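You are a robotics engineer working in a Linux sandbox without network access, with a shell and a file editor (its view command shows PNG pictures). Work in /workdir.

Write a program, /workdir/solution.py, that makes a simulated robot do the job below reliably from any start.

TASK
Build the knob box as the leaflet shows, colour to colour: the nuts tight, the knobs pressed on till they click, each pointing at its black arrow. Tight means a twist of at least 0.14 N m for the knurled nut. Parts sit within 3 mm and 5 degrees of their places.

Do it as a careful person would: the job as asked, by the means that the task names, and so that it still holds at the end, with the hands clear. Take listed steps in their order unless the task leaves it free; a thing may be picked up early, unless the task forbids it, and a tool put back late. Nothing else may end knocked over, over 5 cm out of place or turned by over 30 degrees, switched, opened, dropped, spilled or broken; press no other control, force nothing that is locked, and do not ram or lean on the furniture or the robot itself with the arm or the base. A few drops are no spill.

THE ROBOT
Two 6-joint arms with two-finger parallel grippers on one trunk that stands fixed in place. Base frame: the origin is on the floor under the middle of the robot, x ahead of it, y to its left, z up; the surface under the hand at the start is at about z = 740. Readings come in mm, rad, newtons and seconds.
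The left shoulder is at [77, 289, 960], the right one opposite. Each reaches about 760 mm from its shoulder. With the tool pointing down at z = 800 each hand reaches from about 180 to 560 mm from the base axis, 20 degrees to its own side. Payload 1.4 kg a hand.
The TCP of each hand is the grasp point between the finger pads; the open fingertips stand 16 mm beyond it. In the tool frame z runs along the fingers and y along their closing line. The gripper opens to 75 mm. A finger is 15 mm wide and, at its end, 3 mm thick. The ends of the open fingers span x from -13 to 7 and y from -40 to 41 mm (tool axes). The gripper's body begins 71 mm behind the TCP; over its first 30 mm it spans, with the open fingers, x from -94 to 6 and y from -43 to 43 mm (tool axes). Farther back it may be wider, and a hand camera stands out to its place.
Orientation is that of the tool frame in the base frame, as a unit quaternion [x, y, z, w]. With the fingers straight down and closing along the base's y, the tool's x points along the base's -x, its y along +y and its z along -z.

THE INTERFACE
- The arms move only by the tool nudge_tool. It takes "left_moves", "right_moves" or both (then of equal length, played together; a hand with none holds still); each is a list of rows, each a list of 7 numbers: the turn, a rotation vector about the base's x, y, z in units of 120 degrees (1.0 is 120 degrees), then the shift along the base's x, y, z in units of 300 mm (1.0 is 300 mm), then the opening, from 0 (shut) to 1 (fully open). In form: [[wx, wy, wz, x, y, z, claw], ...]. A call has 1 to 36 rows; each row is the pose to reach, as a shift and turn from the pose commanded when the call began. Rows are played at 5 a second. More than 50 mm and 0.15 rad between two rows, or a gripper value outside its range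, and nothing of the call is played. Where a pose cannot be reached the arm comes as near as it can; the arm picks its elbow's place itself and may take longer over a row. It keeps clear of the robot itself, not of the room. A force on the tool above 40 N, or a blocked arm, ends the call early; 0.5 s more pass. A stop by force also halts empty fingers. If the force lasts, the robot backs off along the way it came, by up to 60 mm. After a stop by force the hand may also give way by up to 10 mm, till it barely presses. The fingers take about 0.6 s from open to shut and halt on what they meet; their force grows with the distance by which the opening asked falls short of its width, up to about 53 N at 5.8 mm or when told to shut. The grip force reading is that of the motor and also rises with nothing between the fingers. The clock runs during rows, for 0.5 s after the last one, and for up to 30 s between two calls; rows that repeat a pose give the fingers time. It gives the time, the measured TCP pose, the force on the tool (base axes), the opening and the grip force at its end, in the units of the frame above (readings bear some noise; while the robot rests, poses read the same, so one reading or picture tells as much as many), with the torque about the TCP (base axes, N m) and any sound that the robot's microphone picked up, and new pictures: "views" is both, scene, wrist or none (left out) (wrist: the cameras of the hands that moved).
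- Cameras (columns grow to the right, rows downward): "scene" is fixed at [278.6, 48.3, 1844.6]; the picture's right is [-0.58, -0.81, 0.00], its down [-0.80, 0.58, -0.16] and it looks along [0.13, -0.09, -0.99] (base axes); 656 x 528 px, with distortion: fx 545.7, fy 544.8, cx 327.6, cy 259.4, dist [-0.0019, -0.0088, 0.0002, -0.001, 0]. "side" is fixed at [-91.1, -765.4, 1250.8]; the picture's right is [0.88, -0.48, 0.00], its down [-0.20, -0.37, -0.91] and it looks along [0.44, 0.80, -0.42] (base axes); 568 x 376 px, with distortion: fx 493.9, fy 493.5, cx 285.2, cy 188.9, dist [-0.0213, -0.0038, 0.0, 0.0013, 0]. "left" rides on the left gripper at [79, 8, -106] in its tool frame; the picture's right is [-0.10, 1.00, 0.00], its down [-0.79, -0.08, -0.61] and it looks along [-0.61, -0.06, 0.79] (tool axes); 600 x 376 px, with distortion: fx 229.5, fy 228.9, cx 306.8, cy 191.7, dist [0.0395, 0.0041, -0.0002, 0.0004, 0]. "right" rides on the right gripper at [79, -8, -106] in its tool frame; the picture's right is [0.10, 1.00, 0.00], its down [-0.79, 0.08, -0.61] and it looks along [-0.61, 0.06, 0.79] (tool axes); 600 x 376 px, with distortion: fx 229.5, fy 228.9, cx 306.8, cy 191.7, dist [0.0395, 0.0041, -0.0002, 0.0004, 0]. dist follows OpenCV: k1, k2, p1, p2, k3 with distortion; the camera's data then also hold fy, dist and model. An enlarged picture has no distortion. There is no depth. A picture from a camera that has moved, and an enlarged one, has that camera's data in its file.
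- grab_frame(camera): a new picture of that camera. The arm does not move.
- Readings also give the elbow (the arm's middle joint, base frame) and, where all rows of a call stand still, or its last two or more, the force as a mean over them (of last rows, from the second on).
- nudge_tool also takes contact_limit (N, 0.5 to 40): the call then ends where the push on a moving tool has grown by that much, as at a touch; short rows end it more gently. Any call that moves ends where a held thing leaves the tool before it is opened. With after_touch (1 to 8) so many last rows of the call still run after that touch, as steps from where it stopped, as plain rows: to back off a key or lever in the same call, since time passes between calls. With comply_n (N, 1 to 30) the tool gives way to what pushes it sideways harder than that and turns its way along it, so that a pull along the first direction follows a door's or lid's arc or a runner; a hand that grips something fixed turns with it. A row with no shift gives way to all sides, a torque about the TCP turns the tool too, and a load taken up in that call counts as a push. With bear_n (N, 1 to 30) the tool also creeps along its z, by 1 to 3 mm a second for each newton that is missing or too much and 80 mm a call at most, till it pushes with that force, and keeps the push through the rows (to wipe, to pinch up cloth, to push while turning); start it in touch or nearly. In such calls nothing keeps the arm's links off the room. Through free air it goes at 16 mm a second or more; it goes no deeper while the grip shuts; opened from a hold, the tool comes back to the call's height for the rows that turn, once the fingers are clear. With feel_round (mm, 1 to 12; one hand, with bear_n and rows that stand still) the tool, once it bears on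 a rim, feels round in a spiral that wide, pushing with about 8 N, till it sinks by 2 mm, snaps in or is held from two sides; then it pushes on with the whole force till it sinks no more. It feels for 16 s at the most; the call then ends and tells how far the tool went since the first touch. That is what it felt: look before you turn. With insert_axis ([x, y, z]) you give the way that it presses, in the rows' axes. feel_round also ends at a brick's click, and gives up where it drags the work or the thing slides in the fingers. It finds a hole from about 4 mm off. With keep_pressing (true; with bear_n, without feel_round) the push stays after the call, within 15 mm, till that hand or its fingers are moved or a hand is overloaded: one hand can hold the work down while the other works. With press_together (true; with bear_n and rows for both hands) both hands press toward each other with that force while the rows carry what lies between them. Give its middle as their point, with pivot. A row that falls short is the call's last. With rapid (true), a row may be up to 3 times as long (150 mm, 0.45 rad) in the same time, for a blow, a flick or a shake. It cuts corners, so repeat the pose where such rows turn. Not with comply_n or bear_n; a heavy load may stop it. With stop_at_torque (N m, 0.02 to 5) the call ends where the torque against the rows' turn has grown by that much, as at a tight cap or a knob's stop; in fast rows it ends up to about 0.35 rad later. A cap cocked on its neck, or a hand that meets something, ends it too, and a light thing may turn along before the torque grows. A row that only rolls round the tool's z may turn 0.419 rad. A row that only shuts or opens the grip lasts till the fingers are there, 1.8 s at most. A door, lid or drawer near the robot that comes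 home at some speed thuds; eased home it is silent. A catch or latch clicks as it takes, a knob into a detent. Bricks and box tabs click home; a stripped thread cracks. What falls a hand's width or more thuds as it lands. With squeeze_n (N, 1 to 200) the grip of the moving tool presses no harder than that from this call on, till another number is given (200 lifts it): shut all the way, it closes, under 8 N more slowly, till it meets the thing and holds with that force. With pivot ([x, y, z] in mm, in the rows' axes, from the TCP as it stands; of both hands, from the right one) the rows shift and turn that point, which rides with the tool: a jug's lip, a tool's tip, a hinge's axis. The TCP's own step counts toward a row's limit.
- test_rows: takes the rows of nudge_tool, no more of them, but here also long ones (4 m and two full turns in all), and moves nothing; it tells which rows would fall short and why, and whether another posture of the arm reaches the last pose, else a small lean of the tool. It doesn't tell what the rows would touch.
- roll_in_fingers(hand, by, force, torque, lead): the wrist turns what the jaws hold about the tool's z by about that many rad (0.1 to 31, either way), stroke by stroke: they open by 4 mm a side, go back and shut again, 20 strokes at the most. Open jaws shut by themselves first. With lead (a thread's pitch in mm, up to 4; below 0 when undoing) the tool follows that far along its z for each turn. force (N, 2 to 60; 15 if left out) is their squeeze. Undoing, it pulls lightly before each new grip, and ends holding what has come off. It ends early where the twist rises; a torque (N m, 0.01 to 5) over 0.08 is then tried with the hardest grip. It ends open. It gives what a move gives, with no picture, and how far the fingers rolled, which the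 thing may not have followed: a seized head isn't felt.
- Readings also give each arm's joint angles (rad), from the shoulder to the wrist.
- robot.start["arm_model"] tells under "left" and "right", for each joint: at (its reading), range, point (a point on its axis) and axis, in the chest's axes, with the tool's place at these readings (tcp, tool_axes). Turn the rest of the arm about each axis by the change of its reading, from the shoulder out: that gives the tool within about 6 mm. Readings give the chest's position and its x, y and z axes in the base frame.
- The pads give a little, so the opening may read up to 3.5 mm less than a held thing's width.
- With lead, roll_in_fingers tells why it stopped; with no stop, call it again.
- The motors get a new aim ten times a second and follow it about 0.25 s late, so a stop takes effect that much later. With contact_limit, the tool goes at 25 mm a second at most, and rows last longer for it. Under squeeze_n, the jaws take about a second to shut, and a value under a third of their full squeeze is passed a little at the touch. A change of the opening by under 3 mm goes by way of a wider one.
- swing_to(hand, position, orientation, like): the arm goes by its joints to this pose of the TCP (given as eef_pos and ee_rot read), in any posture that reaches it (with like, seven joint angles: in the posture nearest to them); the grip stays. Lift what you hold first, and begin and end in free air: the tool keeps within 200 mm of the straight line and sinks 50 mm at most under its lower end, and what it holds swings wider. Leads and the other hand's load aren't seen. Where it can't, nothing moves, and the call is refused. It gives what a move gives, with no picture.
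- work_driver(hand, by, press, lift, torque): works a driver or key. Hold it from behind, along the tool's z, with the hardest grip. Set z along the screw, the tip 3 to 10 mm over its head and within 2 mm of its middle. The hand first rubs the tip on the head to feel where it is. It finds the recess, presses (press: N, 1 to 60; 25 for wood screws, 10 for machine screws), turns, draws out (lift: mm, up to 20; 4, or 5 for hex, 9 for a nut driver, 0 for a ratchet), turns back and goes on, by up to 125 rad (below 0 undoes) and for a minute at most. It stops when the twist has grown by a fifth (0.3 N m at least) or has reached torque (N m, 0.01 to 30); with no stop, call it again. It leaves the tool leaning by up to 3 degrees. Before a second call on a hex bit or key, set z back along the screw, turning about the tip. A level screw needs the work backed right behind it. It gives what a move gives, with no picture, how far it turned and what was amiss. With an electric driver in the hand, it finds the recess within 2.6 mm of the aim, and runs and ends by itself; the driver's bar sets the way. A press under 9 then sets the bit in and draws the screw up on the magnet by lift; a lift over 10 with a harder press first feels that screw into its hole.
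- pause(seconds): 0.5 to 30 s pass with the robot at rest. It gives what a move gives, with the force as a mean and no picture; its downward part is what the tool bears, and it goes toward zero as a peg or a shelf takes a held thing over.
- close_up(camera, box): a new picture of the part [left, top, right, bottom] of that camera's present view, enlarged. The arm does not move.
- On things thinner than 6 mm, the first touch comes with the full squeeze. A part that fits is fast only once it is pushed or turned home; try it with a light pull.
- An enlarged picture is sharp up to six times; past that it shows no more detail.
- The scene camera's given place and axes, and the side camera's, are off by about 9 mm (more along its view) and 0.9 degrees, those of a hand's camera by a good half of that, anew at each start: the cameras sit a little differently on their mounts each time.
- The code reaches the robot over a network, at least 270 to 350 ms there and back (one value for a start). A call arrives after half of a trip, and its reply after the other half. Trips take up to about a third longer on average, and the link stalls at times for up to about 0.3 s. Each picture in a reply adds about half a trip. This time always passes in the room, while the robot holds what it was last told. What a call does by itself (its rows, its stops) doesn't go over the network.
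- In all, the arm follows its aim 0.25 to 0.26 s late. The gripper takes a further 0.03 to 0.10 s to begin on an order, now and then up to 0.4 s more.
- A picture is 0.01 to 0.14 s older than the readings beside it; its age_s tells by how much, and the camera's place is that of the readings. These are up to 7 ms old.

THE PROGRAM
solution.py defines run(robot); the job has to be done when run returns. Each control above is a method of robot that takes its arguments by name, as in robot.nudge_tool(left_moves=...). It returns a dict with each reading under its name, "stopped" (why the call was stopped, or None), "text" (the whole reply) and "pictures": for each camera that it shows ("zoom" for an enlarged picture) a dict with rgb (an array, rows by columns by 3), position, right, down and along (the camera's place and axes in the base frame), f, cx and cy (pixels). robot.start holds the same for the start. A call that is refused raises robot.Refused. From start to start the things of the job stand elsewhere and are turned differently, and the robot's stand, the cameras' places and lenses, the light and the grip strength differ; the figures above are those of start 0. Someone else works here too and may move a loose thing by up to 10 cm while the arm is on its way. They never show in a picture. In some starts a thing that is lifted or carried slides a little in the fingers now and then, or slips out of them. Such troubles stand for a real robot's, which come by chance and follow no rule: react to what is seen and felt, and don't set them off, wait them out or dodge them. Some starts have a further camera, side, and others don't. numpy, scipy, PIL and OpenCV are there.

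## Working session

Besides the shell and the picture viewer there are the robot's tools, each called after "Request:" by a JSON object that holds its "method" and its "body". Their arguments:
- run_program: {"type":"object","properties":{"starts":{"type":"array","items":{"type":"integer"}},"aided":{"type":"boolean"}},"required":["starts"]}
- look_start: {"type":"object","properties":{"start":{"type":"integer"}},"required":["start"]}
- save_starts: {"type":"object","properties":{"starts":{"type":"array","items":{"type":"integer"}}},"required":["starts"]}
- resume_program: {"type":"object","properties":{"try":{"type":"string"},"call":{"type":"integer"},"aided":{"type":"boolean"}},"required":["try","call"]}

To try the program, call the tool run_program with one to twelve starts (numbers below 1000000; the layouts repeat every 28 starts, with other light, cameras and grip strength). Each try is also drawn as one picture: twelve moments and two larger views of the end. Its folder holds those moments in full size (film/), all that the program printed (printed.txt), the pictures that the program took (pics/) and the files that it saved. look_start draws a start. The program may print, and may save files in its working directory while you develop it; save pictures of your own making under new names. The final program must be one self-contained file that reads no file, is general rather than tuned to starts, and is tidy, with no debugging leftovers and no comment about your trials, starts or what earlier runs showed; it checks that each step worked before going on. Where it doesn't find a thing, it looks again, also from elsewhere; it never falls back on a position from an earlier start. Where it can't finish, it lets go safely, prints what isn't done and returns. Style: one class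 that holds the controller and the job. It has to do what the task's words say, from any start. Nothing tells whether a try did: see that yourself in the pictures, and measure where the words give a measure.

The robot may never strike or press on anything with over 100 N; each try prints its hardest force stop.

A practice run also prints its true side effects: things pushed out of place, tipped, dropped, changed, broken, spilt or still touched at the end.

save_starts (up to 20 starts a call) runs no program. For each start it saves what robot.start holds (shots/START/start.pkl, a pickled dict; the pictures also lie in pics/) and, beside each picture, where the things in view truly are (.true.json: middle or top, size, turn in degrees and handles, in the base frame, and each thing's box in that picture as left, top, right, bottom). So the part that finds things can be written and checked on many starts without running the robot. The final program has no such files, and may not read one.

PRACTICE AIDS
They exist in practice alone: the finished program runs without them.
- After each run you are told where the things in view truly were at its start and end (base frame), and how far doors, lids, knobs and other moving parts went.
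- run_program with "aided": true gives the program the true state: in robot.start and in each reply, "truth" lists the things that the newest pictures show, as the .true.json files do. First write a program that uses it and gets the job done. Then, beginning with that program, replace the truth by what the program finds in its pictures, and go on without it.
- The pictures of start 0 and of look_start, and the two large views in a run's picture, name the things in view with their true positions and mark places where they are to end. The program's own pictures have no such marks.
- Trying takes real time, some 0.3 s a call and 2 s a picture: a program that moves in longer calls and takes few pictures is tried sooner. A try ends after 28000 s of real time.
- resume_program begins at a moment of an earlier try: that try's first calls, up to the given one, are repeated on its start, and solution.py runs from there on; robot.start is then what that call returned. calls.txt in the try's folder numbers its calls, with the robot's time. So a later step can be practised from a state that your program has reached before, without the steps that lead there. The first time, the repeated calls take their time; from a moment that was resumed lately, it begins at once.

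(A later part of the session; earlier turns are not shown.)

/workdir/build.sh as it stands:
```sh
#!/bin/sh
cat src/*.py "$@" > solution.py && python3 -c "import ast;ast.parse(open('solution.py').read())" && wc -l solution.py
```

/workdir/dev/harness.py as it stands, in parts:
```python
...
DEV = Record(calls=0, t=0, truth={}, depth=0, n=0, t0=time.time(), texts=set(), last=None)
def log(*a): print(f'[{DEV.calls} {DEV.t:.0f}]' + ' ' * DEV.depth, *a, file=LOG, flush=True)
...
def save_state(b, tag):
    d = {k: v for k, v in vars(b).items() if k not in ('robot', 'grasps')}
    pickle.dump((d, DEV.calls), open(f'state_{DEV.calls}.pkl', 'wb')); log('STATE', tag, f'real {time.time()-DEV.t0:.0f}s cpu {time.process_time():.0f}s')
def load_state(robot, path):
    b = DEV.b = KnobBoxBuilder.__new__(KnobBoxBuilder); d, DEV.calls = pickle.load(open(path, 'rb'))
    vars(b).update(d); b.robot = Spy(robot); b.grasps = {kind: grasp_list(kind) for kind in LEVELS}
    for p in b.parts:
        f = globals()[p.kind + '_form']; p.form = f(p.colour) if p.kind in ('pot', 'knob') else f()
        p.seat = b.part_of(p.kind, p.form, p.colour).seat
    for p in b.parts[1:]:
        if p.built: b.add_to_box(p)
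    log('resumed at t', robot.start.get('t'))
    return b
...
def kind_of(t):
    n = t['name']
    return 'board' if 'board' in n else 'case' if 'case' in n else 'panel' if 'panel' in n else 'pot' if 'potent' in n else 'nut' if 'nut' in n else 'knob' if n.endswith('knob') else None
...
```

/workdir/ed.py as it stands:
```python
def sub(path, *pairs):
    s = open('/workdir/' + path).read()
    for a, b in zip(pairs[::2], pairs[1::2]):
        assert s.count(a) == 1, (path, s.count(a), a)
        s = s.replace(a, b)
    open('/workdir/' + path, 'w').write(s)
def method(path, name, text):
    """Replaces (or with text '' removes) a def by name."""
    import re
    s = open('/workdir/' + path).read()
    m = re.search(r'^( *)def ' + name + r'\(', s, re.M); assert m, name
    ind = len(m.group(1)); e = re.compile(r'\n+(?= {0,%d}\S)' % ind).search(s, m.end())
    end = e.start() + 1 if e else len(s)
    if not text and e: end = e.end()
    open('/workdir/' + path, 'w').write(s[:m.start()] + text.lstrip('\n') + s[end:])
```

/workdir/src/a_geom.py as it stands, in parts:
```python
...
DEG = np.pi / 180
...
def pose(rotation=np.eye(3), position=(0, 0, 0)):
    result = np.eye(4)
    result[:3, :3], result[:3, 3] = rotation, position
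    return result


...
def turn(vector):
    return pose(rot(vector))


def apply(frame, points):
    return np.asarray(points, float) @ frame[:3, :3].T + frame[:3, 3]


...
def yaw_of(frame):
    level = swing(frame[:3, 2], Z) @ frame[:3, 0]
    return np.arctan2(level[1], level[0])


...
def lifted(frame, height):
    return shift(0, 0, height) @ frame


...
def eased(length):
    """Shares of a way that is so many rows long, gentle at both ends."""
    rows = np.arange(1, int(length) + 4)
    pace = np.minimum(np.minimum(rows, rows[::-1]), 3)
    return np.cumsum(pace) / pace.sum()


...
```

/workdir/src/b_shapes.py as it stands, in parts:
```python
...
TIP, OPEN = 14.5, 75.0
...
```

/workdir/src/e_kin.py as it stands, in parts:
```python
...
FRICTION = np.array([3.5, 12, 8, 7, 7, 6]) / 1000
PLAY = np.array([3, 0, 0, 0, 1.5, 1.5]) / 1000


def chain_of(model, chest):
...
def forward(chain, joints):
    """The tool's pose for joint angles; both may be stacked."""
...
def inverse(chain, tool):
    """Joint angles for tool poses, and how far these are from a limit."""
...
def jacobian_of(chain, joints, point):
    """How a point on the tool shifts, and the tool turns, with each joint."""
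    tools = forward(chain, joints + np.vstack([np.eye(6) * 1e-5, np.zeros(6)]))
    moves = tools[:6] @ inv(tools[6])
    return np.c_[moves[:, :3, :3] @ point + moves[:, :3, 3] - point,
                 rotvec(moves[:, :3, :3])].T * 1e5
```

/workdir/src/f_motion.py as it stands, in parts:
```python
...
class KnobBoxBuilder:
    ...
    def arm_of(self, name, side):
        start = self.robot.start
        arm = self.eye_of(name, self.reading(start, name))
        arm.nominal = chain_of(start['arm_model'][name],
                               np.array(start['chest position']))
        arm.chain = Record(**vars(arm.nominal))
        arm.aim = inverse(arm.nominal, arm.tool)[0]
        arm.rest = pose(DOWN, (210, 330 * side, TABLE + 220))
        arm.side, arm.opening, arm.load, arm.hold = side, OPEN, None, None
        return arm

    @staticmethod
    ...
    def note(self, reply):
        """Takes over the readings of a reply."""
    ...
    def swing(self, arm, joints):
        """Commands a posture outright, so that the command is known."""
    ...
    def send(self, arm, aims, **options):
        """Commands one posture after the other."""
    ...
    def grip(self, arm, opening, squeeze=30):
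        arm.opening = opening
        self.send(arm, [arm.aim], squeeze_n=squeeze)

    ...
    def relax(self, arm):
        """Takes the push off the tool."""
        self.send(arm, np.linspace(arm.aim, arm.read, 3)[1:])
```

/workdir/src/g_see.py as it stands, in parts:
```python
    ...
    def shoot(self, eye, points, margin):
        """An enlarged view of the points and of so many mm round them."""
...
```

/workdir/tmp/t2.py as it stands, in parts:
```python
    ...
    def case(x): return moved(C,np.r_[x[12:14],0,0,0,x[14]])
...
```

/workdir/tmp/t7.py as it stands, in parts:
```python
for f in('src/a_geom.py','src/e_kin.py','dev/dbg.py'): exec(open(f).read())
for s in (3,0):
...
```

Request:
{"method": "resume_program", "body": {"try": "014_start3", "call": 201, "aided": true}}

```text
start 3: the program ran to its end; ended at 540 s after 90 calls; force stops 0; side effects: kb nut0 is still touched; kb panel is still touched; picture: runs/015_start3/film.png
truly, at the start (base frame, mm): knob box case middle [342.0, -25.0, 752.0], turned -90.0 degrees; red potentiometer middle [642.0, 73.0, 769.0], turned -60.0 degrees; yellow potentiometer middle [593.0, 223.0, 769.0], turned -163.0 degrees; green potentiometer middle [391.0, 209.0, 765.0], turned 110.0 degrees; blue potentiometer middle [602.0, 280.0, 769.0], turned 44.0 degrees; front panel middle [543.0, -35.0, 758.0], turned -90.0 degrees; knurled nut middle [450.0, 208.0, 753.0], turned 33.0 degrees; red knob middle [524.0, -288.0, 758.0], turned -121.0 degrees; knurled nut middle [526.0, 294.0, 753.0], turned 37.0 degrees; yellow knob middle [313.0, -181.0, 749.0], turned -134.0 degrees; knurled nut middle [466.0, -325.0, 753.0], turned 87.0 degrees; green knob middle [394.0, -214.0, 753.0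], turned 95.0 degrees; knurled nut middle [519.0, -352.0, 753.0], turned 59.0 degrees; blue knob middle [503.0, -197.0, 758.0], turned -110.0 degrees; knob project board middle [555.0, -35.0, 748.0], turned -90.0 degrees
truly, at the end (base frame, mm): knob box case middle [342.0, -25.0, 752.0], turned -90.0 degrees; red potentiometer middle [341.0, 59.0, 768.0], turned -92.0 degrees; yellow potentiometer middle [341.0, 3.0, 768.0], turned -93.0 degrees; green potentiometer middle [341.0, -53.0, 768.0], turned -91.0 degrees; blue potentiometer middle [341.0, -109.0, 768.0], turned -92.0 degrees; front panel middle [342.0, -25.0, 765.0], turned -90.0 degrees; knurled nut middle [345.0, 2.0, 773.0], turned 119.0 degrees; red knob middle [524.0, -288.0, 758.0], turned -121.0 degrees; knurled nut middle [526.0, 294.0, 753.0], turned 37.0 degrees; yellow knob middle [313.0, -181.0, 749.0], turned -134.0 degrees; knurled nut middle [466.0, -325.0, 753.0], turned 87.0 degrees; green knob middle [394.0, -214.0, 753.0], turned 95.0 degrees; knurled nut middle [519.0, -352.0, 753.0], turned 59.0 degrees; blue knob middle [503.0, -197.0, 758.0], turned -110.0 degrees; knob project board middle [555.0, -35.0, 748.0], turned -90.0 degrees; blue wiping cloth middle [525.0, -538.0, 754.0], its own corners [[651.0, -649.0, 741.0], [653.0, -458.0, 741.0], [401.0, -447.0, 741.0], [395.0, -606.0, 741.0]], 45% lying open
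```

```bash
cd /workdir && ./lg 015 260 | tail -60
```

```text
[201 390] resumed at t 389.9
[201 390] [(-90, np.float64(0.01)), (-85, np.float64(0.1)), (-80, np.float64(0.19)), (-75, np.float64(0.28)), (-70, np.float64(0.37)), (-65, np.float64(0.46)), (-59, np.float64(0.55)), (-55, np.float64(0.63)), (-50, np.float64(0.72)), (-45, np.float64(0.78)), 
[201 390] -85.0 150.0
[203 391] start [-0.2 0.2 0.2] yaw -0 w 19.5 F [-1. 1.2 5.] T [0. 90. -20.] lag [-0.8 27.3 11. -35.5 -2.2 9.3] [342.0, -25.0, 752.0] y-90.0 t0 [345.0, 2.0, 776.0] y-35.0 t1
[204 393] grip left (30,) 29.4 F [-0.2 0.7 4.]
[207 400] back [0. 0.6 -1.6] yaw 150 w 29.4 F [1.5 -1.1 -0.6] T [-10. -10. 30.] lag [2.9 -16. 8.6 -6.1 1.5 6.7] [342.0, -25.0, 752.0] y-90.0 t0 [345.0, 3.0, 776.0] y-35.0 t0
[208 402] grip left (0, 15) 19.8 F [0.9 -0.6 -0.2]
[209 404] shut [-0.8 1.4 -1.2] yaw 150 w 19.8 F [0.6 -0.6 -0.] T [-40. 40. -30.] lag [3.7 -13.5 5.9 -8.2 3.1 7.4] 
[211 406] press [-0.4 1.9 -3.] yaw 150 w 19.8 F [-0.6 1. 4.8] T [120. 0. -10.] lag [2.2 25.3 9.5 -25.6 -9.5 6.1] 
[214 410] turn [-1.3 1. -2.7] yaw 92 w 19.8 F [-1.7 2.7 3.4] T [-100. -60. 40.] lag [8.2 24. -8.2 -8.8 1.9 -6.8] [342.0, -25.0, 752.0] y-90.0 t0 [345.0, 2.0, 776.0] y-94.0 t1
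[217 415] turn [-1. 0.4 -2.2] yaw 33 w 19.8 F [-0.3 2.1 3.1] T [-60. 20. 30.] lag [6.8 19.7 1.9 -16.8 0.6 -7.4] [342.0, -25.0, 752.0] y-90.0 t0 [345.0, 2.0, 776.0] y-153.0 t1
[220 420] turn [-0.2 0.2 -1.7] yaw -26 w 19.8 F [1.6 -1.4 3.2] T [20. 70. 60.] lag [4.9 -1.7 17.6 -29.6 -5. -9.6] [342.0, -25.0, 752.0] y-90.0 t0 [345.0, 2.0, 775.0] y148.0 t0
[223 424] turn [-0.1 0.3 -2.1] yaw -85 w 19.8 F [-0.5 -1.9 2.5] T [40. 20. 80.] lag [-6.5 0.9 12.4 -24.3 0.9 -13.3] [342.0, -25.0, 752.0] y-90.0 t0 [345.0, 2.0, 775.0] y90.0 t1
[225 427] relax [0.3 1. -2.] yaw -85 w 19.8 F [-0.8 0.3 0.9] T [-10. -10. 20.] lag [-0.6 0.8 -0.9 0.1 -0. -0.6] 
[226 428] grip left (30,) 29.7 F [-0.9 0.5 0.3]
[229 437] back [1. 1.4 -3.] yaw 150 w 29.7 F [1.7 -1.2 -0.3] T [50. 10. -10.] lag [5.4 -14.9 10.2 -8.7 1.7 9.2] [342.0, -25.0, 752.0] y-90.0 t0 [345.0, 3.0, 775.0] y90.0 t0
[230 440] grip left (0, 15) 20.1 F [1.7 -1.1 -0.3]
[231 441] shut [-0.3 2.5 -3.4] yaw 150 w 20.1 F [1.7 -1.3 0.1] T [20. 20. 30.] lag [6.3 -12.4 3.5 -6.9 3.3 10.] 
[233 444] press [-0.5 2.6 -5.] yaw 150 w 20.1 F [-1.9 2.5 4.6] T [60. -50. 30.] lag [6.4 24.2 12.3 -31.2 -10.3 8.3] 
[236 448] turn [-0.3 1.2 -4.6] yaw 92 w 20.1 F [-1.5 3. 2.7] T [-20. 10. 40.] lag [7.3 22.9 -4.4 -11.9 -4. -11.4] [342.0, -25.0, 752.0] y-90.0 t0 [345.0, 2.0, 775.0] y31.0 t0
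[239 452] turn [-0.5 -0.1 -4.3] yaw 33 w 20.1 F [-1.1 2. 2.7] T [-30. 10. 20.] lag [4.9 26.3 -8.9 -3.4 -3.7 -10.] [342.0, -25.0, 752.0] y-90.0 t0 [345.0, 2.0, 775.0] y-28.0 t0
[242 457] turn [-0.5 -0.7 -3.9] yaw -26 w 20.1 F [1.1 -1.6 2.8] T [60. 50. 40.] lag [3.4 3.8 7.8 -17.3 -5. -9.6] [342.0, -25.0, 752.0] y-90.0 t0 [345.0, 2.0, 775.0] y-88.0 t0
[245 462] turn [-0.7 0.5 -4.5] yaw -85 w 19.8 F [-1.1 -1.7 3.6] T [40. 30. 40.] lag [-7.4 1.7 9.7 -22.4 0.8 -16.1] [342.0, -25.0, 752.0] y-90.0 t0 [345.0, 2.0, 775.0] y-148.0 t1
[247 465] relax [-0.3 1.1 -4.2] yaw -85 w 19.8 F [-0.9 -0.1 0.3] T [-50. 0. 60.] lag [0.2 -0.9 4.1 -6.9 2.6 2.1] 
[248 466] grip left (30,) 30.0 F [-0.6 0.4 -0.1]
[251 475] back [0.4 1.7 -5.1] yaw 150 w 30.0 F [0.9 -0.4 -0.2] T [0. 20. -20.] lag [7.1 -11.7 4.9 -5.6 6.1 9.1] [342.0, -25.0, 752.0] y-90.0 t0 [345.0, 2.0, 775.0] y-148.0 t0
[252 477] grip left (0, 15) 20.1 F [0.5 -0.1 -0.1]
[253 479] shut [-0.7 1.8 -4.8] yaw 150 w 20.1 F [0. 0.3 0.2] T [-40. 10. 20.] lag [6.5 -10.5 3.8 -8.1 7.6 10.] 
[255 481] press [-1.2 1.5 -6.3] yaw 150 w 20.1 F [-0.5 1. 6.4] T [90. 40. -10.] lag [4.2 27.6 11. -30.9 5.5 7.9] 
[258 485] turn [-0.8 0.8 -6.2] yaw 92 w 20.1 F [-1.1 3.1 3.5] T [-10. 60. 60.] lag [7.9 25.5 -6.3 -11. 0.4 -7.] [342.0, -25.0, 752.0] y-90.0 t0 [345.0, 2.0, 774.0] y154.0 t0
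[261 490] turn [-0.5 0.1 -5.7] yaw 33 w 20.1 F [-1.2 2.3 3.5] T [-50. 0. 30.] lag [8.4 25. -2.7 -12.2 2.6 -8.5] [342.0, -25.0, 752.0] y-90.0 t0 [345.0, 2.0, 774.0] y95.0 t0
[264 495] turn [-0.7 -0.6 -4.7] yaw -26 w 20.1 F [1.5 -1.4 2.5] T [70. 80. 50.] lag [5.2 9.1 5.9 -18.7 -1.1 -15.2] [342.0, -25.0, 752.0] y-90.0 t0 [345.0, 2.0, 774.0] y37.0 t0
[267 499] turn [-0.6 0.3 -5.] yaw -84 w 20.1 F [-1.6 -1.2 4.6] T [0. 40. 60.] lag [-6.7 7.8 8.3 -23.6 3.2 -19.5] [342.0, -25.0, 752.0] y-90.0 t0 [346.0, 2.0, 774.0] y-22.0 t0
[269 502] relax [-0.2 0.8 -4.5] yaw -84 w 20.1 F [-0.9 0.1 0.6] T [-50. -20. -10.] lag [-0.4 0.6 1.4 -2.9 1.7 -0.4] 
[270 504] grip left (30,) 30.0 F [-0.5 0.1 0.3]
[273 512] back [-0.5 1.8 -4.8] yaw 150 w 30.3 F [1.2 -1. -0.] T [20. 20. -30.] lag [5. -9.1 4.8 -9.6 3.7 9.9] [342.0, -25.0, 752.0] y-90.0 t0 [345.0, 2.0, 774.0] y-21.0 t0
[274 515] grip left (0, 15) 20.4 F [0.6 -0.3 -0.1]
[275 516] shut [-0.5 2. -4.7] yaw 150 w 20.4 F [0.2 -0.5 0.] T [10. 0. -20.] lag [6. -10.3 6.9 -12.9 5.2 9.6] 
[277 518] press [-1.2 1.3 -6.4] yaw 150 w 20.4 F [0.2 1.3 6.] T [100. 60. 40.] lag [3.8 29.3 10.1 -30.2 -9.2 7.3] 
[280 522] turn [-0.8 1. -6.] yaw 92 w 20.4 F [-1.4 3. 3.1] T [-40. 50. 30.] lag [6.7 27.9 -7.2 -12.6 -2.7 -10.] [342.0, -25.0, 752.0] y-90.0 t0 [345.0, 2.0, 774.0] y-79.0 t0
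[283 527] turn [-0.1 -0.1 -5.7] yaw 33 w 20.4 F [-0.5 1.9 3.2] T [-20. 10. 40.] lag [6.8 22.8 3.4 -17.7 -1.2 -10.] [342.0, -25.0, 752.0] y-90.0 t0 [345.0, 2.0, 774.0] y-136.0 t0
[286 532] turn [-1.5 -2.8 -4.7] yaw -26 w 19.8 F [0.9 -1.5 3.1] T [10. 50. 60.] lag [2.4 2.9 19.6 -30.1 0.8 -13.6] [342.0, -25.0, 752.0] y-90.0 t0 [345.0, 2.0, 774.0] y177.0 t0
[289 536] turn [-2.8 -0.4 -5.1] yaw -84 w 20.1 F [-1.4 -1.6 4.7] T [20. 40. 70.] lag [-9.5 9.2 8.7 -28.2 8.2 -22.5] [342.0, -25.0, 752.0] y-90.0 t0 [346.0, 2.0, 773.0] y119.0 t0
[291 540] relax [-3.2 -0.5 -4.4] yaw -85 w 19.8 F [-0.4 0.1 1.1] T [-10. 0. 10.] lag [-2.9 2.1 -0.3 -1.7 -0.1 -0.9] 
[291 540] STATE end real 426s cpu 1s
```

```bash
cd /workdir && cat > tmp/k.py <<'EOF'
import sys, pickle
sys.path.insert(0,'/workdir')
exec(''.join(open(f'/workdir/src/{n}.py').read() for n in ('a_geom','e_kin')))
np.set_printoptions(precision=2, suppress=True, linewidth=200)
data, ch = pickle.load(open(sys.argv[1],'rb'))
L=[];T=[]
for aim, read, F, M in data:
    J = jacobian_of(ch, read, forward(ch, read)[:3,3])
    T.append(J.T @ np.r_[F, M*1000]/1000); L.append(aim-read)
L=np.array(L);T=np.array(T)
for j in range(6):
    A=np.c_[L[:,j],np.ones(len(L))]; c=np.linalg.lstsq(A,T[:,j],rcond=None)[0]
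    print(j,c,np.std(T[:,j]-A@c),np.std(T[:,j]))
print(ch.wrist)
EOF
python3 tmp/k.py runs/015_start3/wr.pkl; cat runs/015_start3/calls.txt | tail -12 | cut -c1-200; ls runs/015_start3
```

```text
0 [-67.07   0.16] 0.1526279075503949 0.3557709388568048
1 [-26.61  -0.7 ] 0.5356689585949052 0.6727930694843193
2 [-66.78  -0.1 ] 0.349911308763671 0.5803029961301317
3 [1.72 0.09] 0.4173973244914579 0.4177563734794592
4 [-5.64 -0.01] 0.08928501244913876 0.09281062921697762
5 [2.14 0.  ] 0.04581208969114288 0.050632420781672294
[ -44.04   -0.03 -166.27]
280 522.9 s close_up
281 525.9 s nudge_tool
282 527.2 s nudge_tool
283 527.6 s close_up
284 530.6 s nudge_tool
285 531.9 s nudge_tool
286 532.2 s close_up
287 535.3 s nudge_tool
288 536.5 s nudge_tool
289 536.9 s close_up
290 538.4 s nudge_tool
291 539.6 s nudge_tool
calls.txt
film
film.png
log.txt
pics
printed.txt
solution.py
state_291.pkl
wr.pkl
```

```bash
cd /workdir && cat >> tmp/k.py <<'EOF'
Js=[jacobian_of(ch, d[1], forward(ch, d[1])[:3,3])*np.array([1e-3]*3+[1]*3)[:,None] for d in data]
W=np.array([np.r_[d[2],d[3]] for d in data])
for name,f in dict(full=lambda J,t,x: np.linalg.solve(J.T,t), damp=lambda J,t,x: np.linalg.solve(J@J.T+np.diag([x[0]**2]*3+[x[1]**2]*3),J@t)).items():
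    def res(x): return ((np.array([-f(J,x[:6]*l,x[6:]) for J,l in zip(Js,L)])-W)*[1,1,1,10,10,10]).ravel()
    r=least_squares(res,[80,80,80,10,10,10,.01,.01]); print(name,r.x,r.fun.reshape(-1,6).std(0),(W*[1,1,1,10,10,10]).std(0))
K=np.array([80,80,80,10,10,10])
for J,l,w in list(zip(Js,L,W))[:12]: print(-np.linalg.solve(J.T,K*l),w)
EOF
python3 tmp/k.py runs/015_start3/wr.pkl | tail -14
```

```text
full [ 21.79  21.04 -18.85  13.68  -0.92   2.35   0.01   0.01] [0.97 1.4  1.13 0.92 0.96 0.38] [1.12 1.63 1.95 0.49 0.33 0.3 ]
damp [27.67 41.34 22.92 11.02 -0.27  3.29 -0.    8.42] [0.78 1.1  0.94 0.48 0.33 0.3 ] [1.12 1.63 1.95 0.49 0.33 0.3 ]
[-0.58  0.84  5.87 -0.05  0.07 -0.11] [-1.04  1.21  5.    0.    0.09 -0.02]
[ 6.39 -4.81 -1.73  1.13  1.54 -0.41] [ 1.54 -1.13 -0.61 -0.01 -0.01  0.03]
[ 5.21 -3.48 -1.49  0.84  1.28 -0.36] [ 0.61 -0.56 -0.04 -0.04  0.04 -0.03]
[-0.8   1.51  5.93  0.24 -0.11 -0.  ] [-0.63  0.98  4.85  0.12  0.   -0.01]
[-6.83  8.2   3.06 -1.79 -1.72  0.5 ] [-1.7   2.71  3.36 -0.1  -0.06  0.04]
[-2.11  3.89  3.35 -0.83 -0.51  0.12] [-0.27  2.15  3.14 -0.06  0.02  0.03]
[ 6.78 -7.78  2.25  2.13  1.79  0.41] [ 1.58 -1.39  3.23  0.02  0.07  0.06]
[ 2.12 -5.65  2.01  1.47  0.87  0.39] [-0.48 -1.93  2.53  0.04  0.02  0.08]
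[-0.46  0.38  0.05 -0.1  -0.1  -0.01] [-0.85  0.33  0.86 -0.01 -0.01  0.02]
[ 7.17 -4.72 -1.37  1.18  1.72 -0.48] [ 1.71 -1.2  -0.26  0.05  0.01 -0.01]
[ 4.62 -2.12 -1.59  0.53  1.1  -0.35] [ 1.68 -1.31  0.14  0.02  0.02  0.03]
[ 1.08  1.05  6.16  0.45  0.32 -0.12] [-1.87  2.52  4.58  0.06 -0.05  0.03]
```

```bash
cd /workdir && python3 - <<'EOF'
from ed import *
sub('src/e_kin.py', "PLAY = np.array([3, 0, 0, 0, 1.5, 1.5]) / 1000\n", "PLAY = np.array([3, 0, 0, 0, 1.5, 1.5]) / 1000\nSTIFFNESS = np.array([80, 80, 80, 10, 10, 10]) * 1000\n")
method('src/f_motion.py', 'follow', '''
    def follow(self, arm, path, push=0.0, **options):
        """Moves the tool along poses, leading each joint by its friction
        and by what it takes to push down with so many newtons."""
        postures, margins = inverse(arm.chain, np.array(path))
        if margins.min() < -0.03:
            raise RuntimeError(f'the way is out of the {arm.name} reach')
        slack = FRICTION + PLAY
        lead, aims = np.clip(arm.aim - arm.joints - arm.strain,
                             -2 * slack, 2 * slack), []
        for last, joints, tool in zip([arm.joints, *postures], postures, path):
            share = 1 - np.exp(-((joints - last) / 0.001) ** 2)
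            lead += share * (np.sign(joints - last) * slack - lead)
            arm.strain = push and -push / STIFFNESS * jacobian_of(
                arm.chain, joints, tool[:3, 3])[2]
            aims.append(joints + lead + arm.strain)
        self.send(arm, aims, **options)
''')
sub('src/f_motion.py', "        return arm\n", "        arm.strain = 0\n        return arm\n",
 '''        """Takes the push off the tool."""\n''', '''        """Takes the push off the tool."""\n        arm.strain = 0\n''')
sub('dev/harness.py', "    log('resumed at t'", "    for arm in b.arms: vars(arm).setdefault('strain', 0)\n    log('resumed at t'")
EOF
cat > dev/x5.py <<'EOF'
def run(robot):
    b = load_state(robot, '/workdir/runs/014_start3/state_201.pkl')
    try:
        p = b.nuts[1]; arm = b.arms[0]
        axis = pose(position=apply(arm.tool, [0, 0, TIP]))
        base = inv(axis) @ arm.tool
        def tool(a, dz=0): return lifted(axis @ turn(Z * a) @ base, dz)
        def tell(tag, pic=True):
            s = ''
            if pic:
                b.shoot(arm, axis[None, :3, 3], 60)
                for t in DEV.truth:
                    if kind_of(t) in ('case', 'nut') and norm(np.array(t['centre']) - b.case.pose[:3, 3]) < 110 or t['name'].startswith('yellow pot'): s += f" {t['centre']} y{t['yaw']} t{t['tilt']}"
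            log(tag, apply(inv(axis) @ arm.tool, [0, 0, TIP]), 'yaw %.0f' % (yaw_of(arm.tool @ inv(base)) / DEG), 'w', arm.width, 'F', arm.force, 'T', arm.torque * 1000, 'lag', ((arm.aim - arm.read) * 1000)[5:], s)
        def go(a0, a1, dz, push=0):
            b.follow(arm, [tool(a0 + s * (a1 - a0), dz) for s in eased(abs(a1 - a0) / .13)], push)
        lo, hi = -85 * DEG, 150 * DEG
        now = 0
        for stroke in range(11):
            dz = max(1 - .65 * stroke, -3.)
            b.grip(arm, 28)
            go(now, hi, dz)
            b.grip(arm, 0, 8); tell('shut', False)
            go(hi, lo, dz - .5, 5); tell('turn')
            now = lo
            b.relax(arm)
        b.grip(arm, 28); go(now, hi, dz)
        save_state(b, 'down')
        a = hi
        for sq, push in ((8, 5), (12, 8), (16, 10), (22, 15), (30, 20), (50, 28)):
            b.grip(arm, 0, sq); b.follow(arm, [tool(a, dz)] * 3, push); tell(f'sq {sq}', False)
            for i in range(5):
                b.follow(arm, [tool(a - k * 2 * DEG, dz) for k in (1, 2, 3, 3, 3, 3)], push); a -= 6 * DEG; tell('step')
            b.relax(arm); b.grip(arm, 28); b.follow(arm, [tool(a, dz + 6)] * 2 + [tool(a, dz)] * 2)
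    except Exception: log(traceback.format_exc())
EOF
./build.sh dev/harness.py dev/common.py dev/x5.py
```

```text
1476 solution.py
```

Request:
{"method": "resume_program", "body": {"try": "014_start3", "call": 201, "aided": true}}

```text
start 3: the program ran to its end; ended at 589 s after 59 calls; force stops 0; side effects: kb nut0 is still touched; picture: runs/016_start3/film.png
truly, at the start (base frame, mm): knob box case middle [342.0, -25.0, 752.0], turned -90.0 degrees; red potentiometer middle [642.0, 73.0, 769.0], turned -60.0 degrees; yellow potentiometer middle [593.0, 223.0, 769.0], turned -163.0 degrees; green potentiometer middle [391.0, 209.0, 765.0], turned 110.0 degrees; blue potentiometer middle [602.0, 280.0, 769.0], turned 44.0 degrees; front panel middle [543.0, -35.0, 758.0], turned -90.0 degrees; knurled nut middle [450.0, 208.0, 753.0], turned 33.0 degrees; red knob middle [524.0, -288.0, 758.0], turned -121.0 degrees; knurled nut middle [526.0, 294.0, 753.0], turned 37.0 degrees; yellow knob middle [313.0, -181.0, 749.0], turned -134.0 degrees; knurled nut middle [466.0, -325.0, 753.0], turned 87.0 degrees; green knob middle [394.0, -214.0, 753.0], turned 95.0 degrees; knurled nut middle [519.0, -352.0, 753.0], turned 59.0 degrees; blue knob middle [503.0, -197.0, 758.0], turned -110.0 degrees; knob project board middle [555.0, -35.0, 748.0], turned -90.0 degrees
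truly, at the end (base frame, mm): knob box case middle [342.0, -25.0, 752.0], turned -90.0 degrees; red potentiometer middle [341.0, 59.0, 768.0], turned -92.0 degrees; yellow potentiometer middle [341.0, 3.0, 768.0], turned -92.0 degrees; green potentiometer middle [341.0, -53.0, 768.0], turned -91.0 degrees; blue potentiometer middle [341.0, -109.0, 768.0], turned -92.0 degrees; front panel middle [343.0, -26.0, 765.0], turned -89.0 degrees; knurled nut middle [345.0, 3.0, 770.0], turned -37.0 degrees; red knob middle [524.0, -288.0, 758.0], turned -121.0 degrees; knurled nut middle [526.0, 294.0, 753.0], turned 37.0 degrees; yellow knob middle [313.0, -181.0, 749.0], turned -134.0 degrees; knurled nut middle [466.0, -325.0, 753.0], turned 87.0 degrees; green knob middle [394.0, -214.0, 753.0], turned 95.0 degrees; knurled nut middle [519.0, -352.0, 753.0], turned 59.0 degrees; blue knob middle [503.0, -197.0, 758.0], turned -110.0 degrees; knob project board middle [555.0, -35.0, 748.0], turned -90.0 degrees; blue wiping cloth middle [525.0, -538.0, 754.0], its own corners [[651.0, -649.0, 741.0], [653.0, -458.0, 741.0], [401.0, -447.0, 741.0], [395.0, -606.0, 741.0]], 45% lying open
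```

```bash
cd /workdir && ./lg 016 260 | grep -v ' grip ' | sed 's/\.0\b//g'
```

```text
[201 390] resumed at t 389.9
[204 399] shut [-0.2 2.3 -0.4] yaw 150 w 20.1 F [0.9 -1. -0.1] T [40. 40. 0.] lag [7.9] 
[206 407] turn [-2.2 0.4 -2.7] yaw -85 w 20.1 F [0.3 -2.4 5.4] T [-10. 30. 50.] lag [-7.3] [342, -25, 752] y-90 t0 [341, 3, 768] y-93 t0 [345, 2, 775] y90 t0
[210 420] shut [-0.7 2.1 -1.1] yaw 150 w 20.4 F [0.7 -0.8 -0.] T [60. 0. -10.] lag [3.1] 
[212 427] turn [-1.8 0.9 -5.1] yaw -85 w 20.1 F [0.8 -2. 2.6] T [-20. 20. 80.] lag [-13.5] [342, -25, 752] y-90 t0 [341, 3, 768] y-91 t0 [345, 3, 775] y-148 t0
[216 440] shut [-0.7 1.8 -2.3] yaw 150 w 20.1 F [0.2 -0.1 -0.1] T [0. -10. 10.] lag [7.3] 
[218 448] turn [-1.5 0.9 -3.5] yaw -85 w 20.1 F [0.5 -1. 4.3] T [-20. 10. 60.] lag [-6.5] [342, -25, 752] y-90 t0 [341, 3, 768] y-93 t0 [345, 2, 774] y-25 t0
[222 460] shut [-0.6 2.1 -3.] yaw 150 w 20.4 F [1.8 -1.3 -0.2] T [10. 30. -30.] lag [7.8] 
[224 468] turn [-2.1 0.2 -4.9] yaw -85 w 20.4 F [0.9 -2. 1.5] T [10. 30. 50.] lag [-8.3] [342, -25, 752] y-90 t0 [341, 3, 768] y-92 t0 [345, 2, 773] y102 t0
[228 481] shut [-0.7 1.9 -3.3] yaw 150 w 20.4 F [1.4 -1. 0.1] T [-40. 20. -20.] lag [6.6] 
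[230 489] turn [-1.7 1.3 -5.] yaw -84 w 19.8 F [0.6 -2.5 3.3] T [-50. -80. 110.] lag [-20.9] [342, -25, 752] y-90 t0 [341, 3, 768] y-90 t0 [345, 3, 773] y-120 t0
[234 501] shut [-0.5 1.6 -3.6] yaw 150 w 20.1 F [1.5 -1. 0.1] T [30. 20. -30.] lag [7.] 
[236 509] turn [-1.5 1.3 -5.1] yaw -84 w 20.1 F [-0.6 -1.6 2.8] T [-50. -20. 80.] lag [-18.7] [342, -25, 752] y-90 t0 [341, 3, 768] y-90 t0 [345, 3, 772] y2 t0
[240 521] shut [-1. 1.9 -4.8] yaw 150 w 20.4 F [2. -1.6 -0.3] T [30. 30. -30.] lag [4.1] 
[242 529] turn [-0.8 1.3 -5.4] yaw -85 w 20.4 F [1.2 -1.3 4.5] T [-70. 30. 80.] lag [-12.] [342, -25, 752] y-90 t0 [341, 3, 768] y-90 t0 [345, 3, 771] y130 t0
[246 541] shut [-0.8 1.6 -4.8] yaw 150 w 20.4 F [0.8 -0.6 -0.3] T [0. 10. -10.] lag [6.5] 
[248 549] turn [-1.4 1.2 -5.1] yaw -85 w 20.1 F [-0.4 -1.5 3.1] T [20. 10. 40.] lag [-8.4] [342, -25, 752] y-90 t0 [341, 3, 768] y-90 t0 [345, 3, 771] y-89 t0
[252 561] shut [-0.8 1.7 -4.8] yaw 150 w 20.4 F [1.7 -1.4 -0.2] T [0. 60. -10.] lag [6.7] 
[254 569] turn [-0.8 0.7 -5.1] yaw -84 w 20.4 F [0.7 -2.3 3.8] T [30. 0. 90.] lag [-15.6] [342, -25, 752] y-90 t0 [341, 3, 768] y-92 t0 [345, 3, 770] y39 t0
[258 581] shut [0.1 3.1 -4.8] yaw 150 w 20.4 F [1.3 -1.5 -0.2] T [-10. -10. 20.] lag [10.6] 
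[259 587] NOTE nudge_tool ['stopped in row 27 (left hand): the held thing left the tool; the commanded pose is now the measured one']
[260 589] Traceback (most recent call last):
 File "solution.py", line 1465, in run
 go(hi, lo, dz - .5, 5); tell('turn')
 ~~^^^^^^^^^^^^^^^^^^^^
 File "solution.py", line 1457, in go
 b.follow(arm, [tool(a0 + s * (a1 - a0), dz) for s in eased(abs(a1 - a0) / .13)], push)
 ~~~~~~~~^^^^^^^^^^^^^^^^^^^^^^^^^^^^^^^^^^^^^^^^^^^^^^^^^^^^^^^^^^^^^^^^^^^^^^^^^^^^^^
 File "solution.py", line 859, in follow
 self.send(arm, aims, **options)
 ~~~~~~~~~^^^^^^^^^^^^^^^^^^^^^^
 File "solution.py", line 842, in send
 raise RuntimeError(reply['stopped'])
RuntimeError: stopped in row 27 (left hand): the held thing left the tool; the commanded pose is now the measured one
```

```bash
cd /workdir && python3 - <<'EOF'
s=open('dev/x5.py').read()
i=s.index("        now = 0\n"); j=s.index("        a = hi\n")
s=s[:i]+"""        b.note(robot.start); b.swing(arm, arm.read); dz = -1.5; arm.opening = 28; DEV.calls = 258
        b.follow(arm, [tool(hi, dz + 6)] * 2 + [tool(hi, dz)] * 2)
        b.grip(arm, 0, 15); go(hi, hi - 60 * DEG, dz, 3); tell('turn'); hi -= 60 * DEG
"""+s[j:]
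s=s.replace("((8, 5), (12, 8), (16, 10), (22, 15), (30, 20), (50, 28))","((12, 3), (18, 8), (25, 12), (35, 18), (50, 28))")
open('dev/x5.py','w').write(s)
EOF
./build.sh dev/harness.py dev/common.py dev/x5.py
```

```text
1468 solution.py
```

Request:
{"method": "resume_program", "body": {"try": "016_start3", "call": 257, "aided": true}}

```text
start 3: the program ran to its end; ended at 689 s after 80 calls; force stops 0; side effects: none; picture: runs/017_start3/film.png
truly, at the start (base frame, mm): knob box case middle [342.0, -25.0, 752.0], turned -90.0 degrees; red potentiometer middle [642.0, 73.0, 769.0], turned -60.0 degrees; yellow potentiometer middle [593.0, 223.0, 769.0], turned -163.0 degrees; green potentiometer middle [391.0, 209.0, 765.0], turned 110.0 degrees; blue potentiometer middle [602.0, 280.0, 769.0], turned 44.0 degrees; front panel middle [543.0, -35.0, 758.0], turned -90.0 degrees; knurled nut middle [450.0, 208.0, 753.0], turned 33.0 degrees; red knob middle [524.0, -288.0, 758.0], turned -121.0 degrees; knurled nut middle [526.0, 294.0, 753.0], turned 37.0 degrees; yellow knob middle [313.0, -181.0, 749.0], turned -134.0 degrees; knurled nut middle [466.0, -325.0, 753.0], turned 87.0 degrees; green knob middle [394.0, -214.0, 753.0], turned 95.0 degrees; knurled nut middle [519.0, -352.0, 753.0], turned 59.0 degrees; blue knob middle [503.0, -197.0, 758.0], turned -110.0 degrees; knob project board middle [555.0, -35.0, 748.0], turned -90.0 degrees
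truly, at the end (base frame, mm): knob box case middle [342.0, -25.0, 752.0], turned -90.0 degrees; red potentiometer middle [341.0, 59.0, 768.0], turned -92.0 degrees; yellow potentiometer middle [341.0, 3.0, 768.0], turned -93.0 degrees; green potentiometer middle [341.0, -53.0, 768.0], turned -91.0 degrees; blue potentiometer middle [341.0, -109.0, 768.0], turned -92.0 degrees; front panel middle [343.0, -26.0, 765.0], turned -90.0 degrees; knurled nut middle [345.0, 2.0, 770.0], turned -94.0 degrees; red knob middle [524.0, -288.0, 758.0], turned -121.0 degrees; knurled nut middle [526.0, 294.0, 753.0], turned 37.0 degrees; yellow knob middle [313.0, -181.0, 749.0], turned -134.0 degrees; knurled nut middle [466.0, -325.0, 753.0], turned 87.0 degrees; green knob middle [394.0, -214.0, 753.0], turned 95.0 degrees; knurled nut middle [519.0, -352.0, 753.0], turned 59.0 degrees; blue knob middle [503.0, -197.0, 758.0], turned -110.0 degrees; knob project board middle [555.0, -35.0, 748.0], turned -90.0 degrees; blue wiping cloth middle [525.0, -538.0, 754.0], its own corners [[651.0, -649.0, 741.0], [653.0, -458.0, 741.0], [401.0, -447.0, 741.0], [395.0, -606.0, 741.0]], 45% lying open
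```

```bash
cd /workdir && ./lg 017 260 | grep -v ' grip ' | sed 's/\.0\b//g'
```

```text
[201 580] resumed at t 579.7
[262 587] turn [-2.2 1.3 -1.6] yaw 91 w 20.1 F [-1.5 1.6 2.3] T [0. 20. 20.] lag [-14.9] [342, -25, 752] y-90 t0 [341, 3, 768] y-93 t0 [345, 2, 770] y-19 t0
[264 590] sq 12 [-1.9 1.4 -1.5] yaw 90 w 20.1 F [-1.6 2.5 3.9] T [-80. -10. 50.] lag [-9.5] 
[266 592] step [-1.9 1.8 -1.5] yaw 85 w 20.1 F [-2.5 1.6 2.3] T [-90. -10. 40.] lag [-12.7] [342, -25, 752] y-90 t0 [341, 3, 768] y-93 t0 [345, 2, 770] y-25 t0
[268 595] step [-1.4 1.6 -1.7] yaw 78 w 20.1 F [-2.3 2.5 3.] T [-80. -10. 70.] lag [-11.6] [342, -25, 752] y-90 t0 [341, 3, 768] y-93 t0 [345, 2, 770] y-27 t0
[270 598] step [-0.9 1.4 -1.9] yaw 72 w 19.8 F [-2.1 2. 2.9] T [-40. 10. 20.] lag [-7.1] [342, -25, 752] y-90 t0 [341, 3, 768] y-93 t0 [345, 2, 770] y-27 t0
[272 600] step [-0.9 1.2 -2.] yaw 67 w 19.8 F [-0.3 0.8 3.1] T [-20. 20. 40.] lag [-15.1] [342, -25, 752] y-90 t0 [341, 3, 768] y-93 t0 [345, 2, 770] y-30 t0
[274 603] step [-1. 1.1 -2.2] yaw 61 w 19.8 F [-1. 1.1 2.9] T [0. -20. 110.] lag [-14.8] [342, -25, 752] y-90 t0 [341, 3, 768] y-93 t0 [345, 2, 770] y-34 t0
[279 610] sq 18 [-1.4 1.4 -4.8] yaw 60 w 19.8 F [-2.7 2.2 6.2] T [0. -20. 0.] lag [5.4] 
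[281 613] step [-1.1 0.7 -5.1] yaw 55 w 19.8 F [-1.3 1.7 7.] T [20. -10. 110.] lag [-21.4] [342, -25, 752] y-90 t0 [341, 3, 768] y-93 t0 [345, 2, 770] y-38 t0
[283 615] step [-1.2 1.1 -5.9] yaw 49 w 20.1 F [-1.9 2.1 5.9] T [-10. 0. 100.] lag [-15.8] [342, -25, 752] y-90 t0 [341, 3, 768] y-93 t0 [345, 2, 770] y-39 t0
[285 618] step [-1.2 0.9 -6.1] yaw 43 w 20.1 F [-2.4 2.4 5.7] T [10. 0. 100.] lag [-18.2] [342, -25, 752] y-90 t0 [341, 3, 768] y-93 t0 [345, 2, 770] y-44 t0
[287 620] step [-1. 1. -5.6] yaw 37 w 20.1 F [-1.4 0.9 4.2] T [-30. -10. 80.] lag [-16.8] [342, -25, 752] y-90 t0 [341, 3, 768] y-93 t0 [345, 2, 770] y-50 t0
[289 623] step [-0.5 0.4 -5.3] yaw 31 w 20.1 F [0.3 -0.6 4.] T [40. 40. 110.] lag [-15.5] [342, -25, 752] y-90 t0 [341, 3, 768] y-93 t0 [345, 2, 770] y-54 t0
[294 631] sq 25 [-1.2 0.5 -6.3] yaw 30 w 20.1 F [1.1 -1.4 8.5] T [100. 20. -30.] lag [-7.7] 
[296 633] step [-1.3 -0.3 -6.3] yaw 25 w 20.1 F [2.2 -2.1 9.3] T [20. 140. 110.] lag [-25.2] [342, -25, 752] y-90 t0 [340, 3, 768] y-92 t0 [345, 2, 770] y-56 t0
[298 635] step [-0.9 -1.4 -6.3] yaw 19 w 19.8 F [1.7 -2. 9.4] T [70. 130. 110.] lag [-15.] [342, -25, 752] y-90 t0 [340, 3, 768] y-93 t0 [345, 2, 770] y-57 t0
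[300 638] step [-0.2 -2.6 -6.4] yaw 13 w 19.5 F [0.4 -1.2 9.1] T [40. 100. 140.] lag [-15.9] [342, -25, 752] y-90 t0 [340, 3, 768] y-93 t0 [345, 2, 770] y-57 t0
[302 641] step [-0.8 -3.4 -6.5] yaw 7 w 19.5 F [1.3 -2.4 9.7] T [10. 150. 180.] lag [-25.9] [342, -25, 752] y-90 t0 [341, 3, 768] y-93 t0 [345, 2, 770] y-58 t0
[304 643] step [-1. -3.7 -6.5] yaw 1 w 19.5 F [0.7 -2. 10.] T [60. 70. 210.] lag [-29.3] [342, -25, 752] y-90 t0 [341, 3, 768] y-93 t0 [345, 2, 770] y-62 t0
[309 651] sq 35 [-1.7 -2.7 -5.3] yaw -0 w 19.5 F [0.9 -2.6 15.1] T [190. 130. 60.] lag [-6.2] 
[311 653] step [-2.1 -3.3 -5.2] yaw -4 w 19.8 F [0.5 -1.9 15.9] T [90. 110. 240.] lag [-42.9] [342, -25, 752] y-90 t0 [341, 3, 768] y-93 t0 [345, 2, 770] y-62 t0
[313 656] step [-2.8 -3.8 -6.3] yaw -11 w 19.8 F [-0.2 -0.7 14.5] T [70. 60. 240.] lag [-34.5] [342, -25, 752] y-90 t0 [341, 3, 768] y-93 t0 [345, 2, 770] y-63 t0
[315 658] step [-3.6 -4.2 -7.2] yaw -17 w 19.8 F [1. -2. 15.5] T [80. 30. 130.] lag [-23.2] [342, -25, 752] y-90 t0 [341, 3, 768] y-93 t0 [345, 2, 770] y-63 t0
[317 661] step [-2.9 -3.2 -7.2] yaw -23 w 19.8 F [0.8 -2.6 15.] T [150. 160. 150.] lag [-17.] [342, -25, 752] y-90 t0 [341, 3, 768] y-93 t0 [345, 2, 770] y-68 t0
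[319 664] step [-4. -4.3 -7.1] yaw -29 w 19.5 F [1. -2.5 15.2] T [130. 180. 160.] lag [-21.9] [342, -25, 752] y-90 t0 [341, 3, 768] y-93 t0 [345, 2, 770] y-70 t0
[324 671] sq 50 [-4.7 0.1 -8.8] yaw -30 w 19.5 F [0.6 -1.6 23.4] T [170. 50. -40.] lag [10.4] 
[326 673] step [-5.5 0.2 -10.2] yaw -35 w 19.2 F [0.5 -1.7 23.9] T [140. 80. 150.] lag [-24.2] [342, -25, 752] y-90 t0 [341, 3, 768] y-93 t0 [345, 2, 770] y-71 t0
[328 676] step [-5.9 -0. -10.2] yaw -41 w 19.2 F [0.4 -1.7 23.8] T [190. 110. 160.] lag [-24.2] [342, -25, 752] y-90 t0 [341, 3, 768] y-93 t0 [345, 2, 770] y-77 t0
[330 678] step [-4.8 1.1 -10.3] yaw -47 w 19.2 F [-0.6 -1.7 23.2] T [140. -50. 180.] lag [-23.6] [342, -25, 752] y-90 t0 [341, 3, 768] y-93 t0 [345, 2, 770] y-83 t0
[332 681] step [-5.7 -0. -10.1] yaw -53 w 19.2 F [0.2 -1.9 23.4] T [180. 60. 290.] lag [-29.] [342, -25, 752] y-90 t0 [341, 3, 768] y-93 t0 [345, 2, 770] y-89 t0
[334 684] step [-6. 0.8 -10.5] yaw -58 w 19.2 F [-0.9 -2.1 24.] T [120. -130. 270.] lag [-33.3] [342, -25, 752] y-90 t0 [341, 3, 768] y-93 t0 [345, 3, 770] y-94 t0
```

```bash
cd /workdir && python3 - <<'EOF'
s=open('dev/x5.py').read()
i=s.index("        b.grip(arm, 0, 15); go"); j=s.index("    except")
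s=s[:i]+"""        a = hi; push = 0
        for rnd in range(5):
            b.grip(arm, 0, 200); log(DEV.last['left_grip_force']); b.follow(arm, [tool(a, dz)] * 3, push); tell(f'push {push}', False)
            for i in range(5):
                b.follow(arm, [tool(a - k * 3 * DEG, dz) for k in (1, 2, 3, 3, 3)], push); a -= 9 * DEG; tell('step')
            b.relax(arm); b.grip(arm, 28); b.follow(arm, [tool(a, dz + 6)] * 2 + [tool(a, dz)] * 2)
            push += 1.5
        log(DEV.last['text'][:900])
"""+s[j:]
open('dev/x5.py','w').write(s)
EOF
./build.sh dev/harness.py dev/common.py dev/x5.py
```

```text
1469 solution.py
```

Request:
{"method": "resume_program", "body": {"try": "016_start3", "call": 257, "aided": true}}

```text
start 3: the program ran to its end; ended at 677 s after 77 calls; force stops 0; side effects: none; picture: runs/018_start3/film.png
truly, at the start (base frame, mm): knob box case middle [342.0, -25.0, 752.0], turned -90.0 degrees; red potentiometer middle [642.0, 73.0, 769.0], turned -60.0 degrees; yellow potentiometer middle [593.0, 223.0, 769.0], turned -163.0 degrees; green potentiometer middle [391.0, 209.0, 765.0], turned 110.0 degrees; blue potentiometer middle [602.0, 280.0, 769.0], turned 44.0 degrees; front panel middle [543.0, -35.0, 758.0], turned -90.0 degrees; knurled nut middle [450.0, 208.0, 753.0], turned 33.0 degrees; red knob middle [524.0, -288.0, 758.0], turned -121.0 degrees; knurled nut middle [526.0, 294.0, 753.0], turned 37.0 degrees; yellow knob middle [313.0, -181.0, 749.0], turned -134.0 degrees; knurled nut middle [466.0, -325.0, 753.0], turned 87.0 degrees; green knob middle [394.0, -214.0, 753.0], turned 95.0 degrees; knurled nut middle [519.0, -352.0, 753.0], turned 59.0 degrees; blue knob middle [503.0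, -197.0, 758.0], turned -110.0 degrees; knob project board middle [555.0, -35.0, 748.0], turned -90.0 degrees
truly, at the end (base frame, mm): knob box case middle [342.0, -25.0, 752.0], turned -90.0 degrees; red potentiometer middle [341.0, 59.0, 768.0], turned -92.0 degrees; yellow potentiometer middle [341.0, 3.0, 768.0], turned -93.0 degrees; green potentiometer middle [341.0, -53.0, 768.0], turned -91.0 degrees; blue potentiometer middle [340.0, -110.0, 768.0], turned -90.0 degrees; front panel middle [342.0, -26.0, 765.0], turned -90.0 degrees; knurled nut middle [345.0, 2.0, 770.0], turned -81.0 degrees; red knob middle [524.0, -288.0, 758.0], turned -121.0 degrees; knurled nut middle [526.0, 294.0, 753.0], turned 37.0 degrees; yellow knob middle [313.0, -181.0, 749.0], turned -134.0 degrees; knurled nut middle [466.0, -325.0, 753.0], turned 87.0 degrees; green knob middle [394.0, -214.0, 753.0], turned 95.0 degrees; knurled nut middle [519.0, -352.0, 753.0], turned 59.0 degrees; blue knob middle [503.0, -197.0, 758.0], turned -110.0 degrees; knob project board middle [555.0, -35.0, 748.0], turned -90.0 degrees; blue wiping cloth middle [525.0, -538.0, 754.0], its own corners [[651.0, -649.0, 741.0], [653.0, -458.0, 741.0], [401.0, -447.0, 741.0], [395.0, -606.0, 741.0]], 45% lying open
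```

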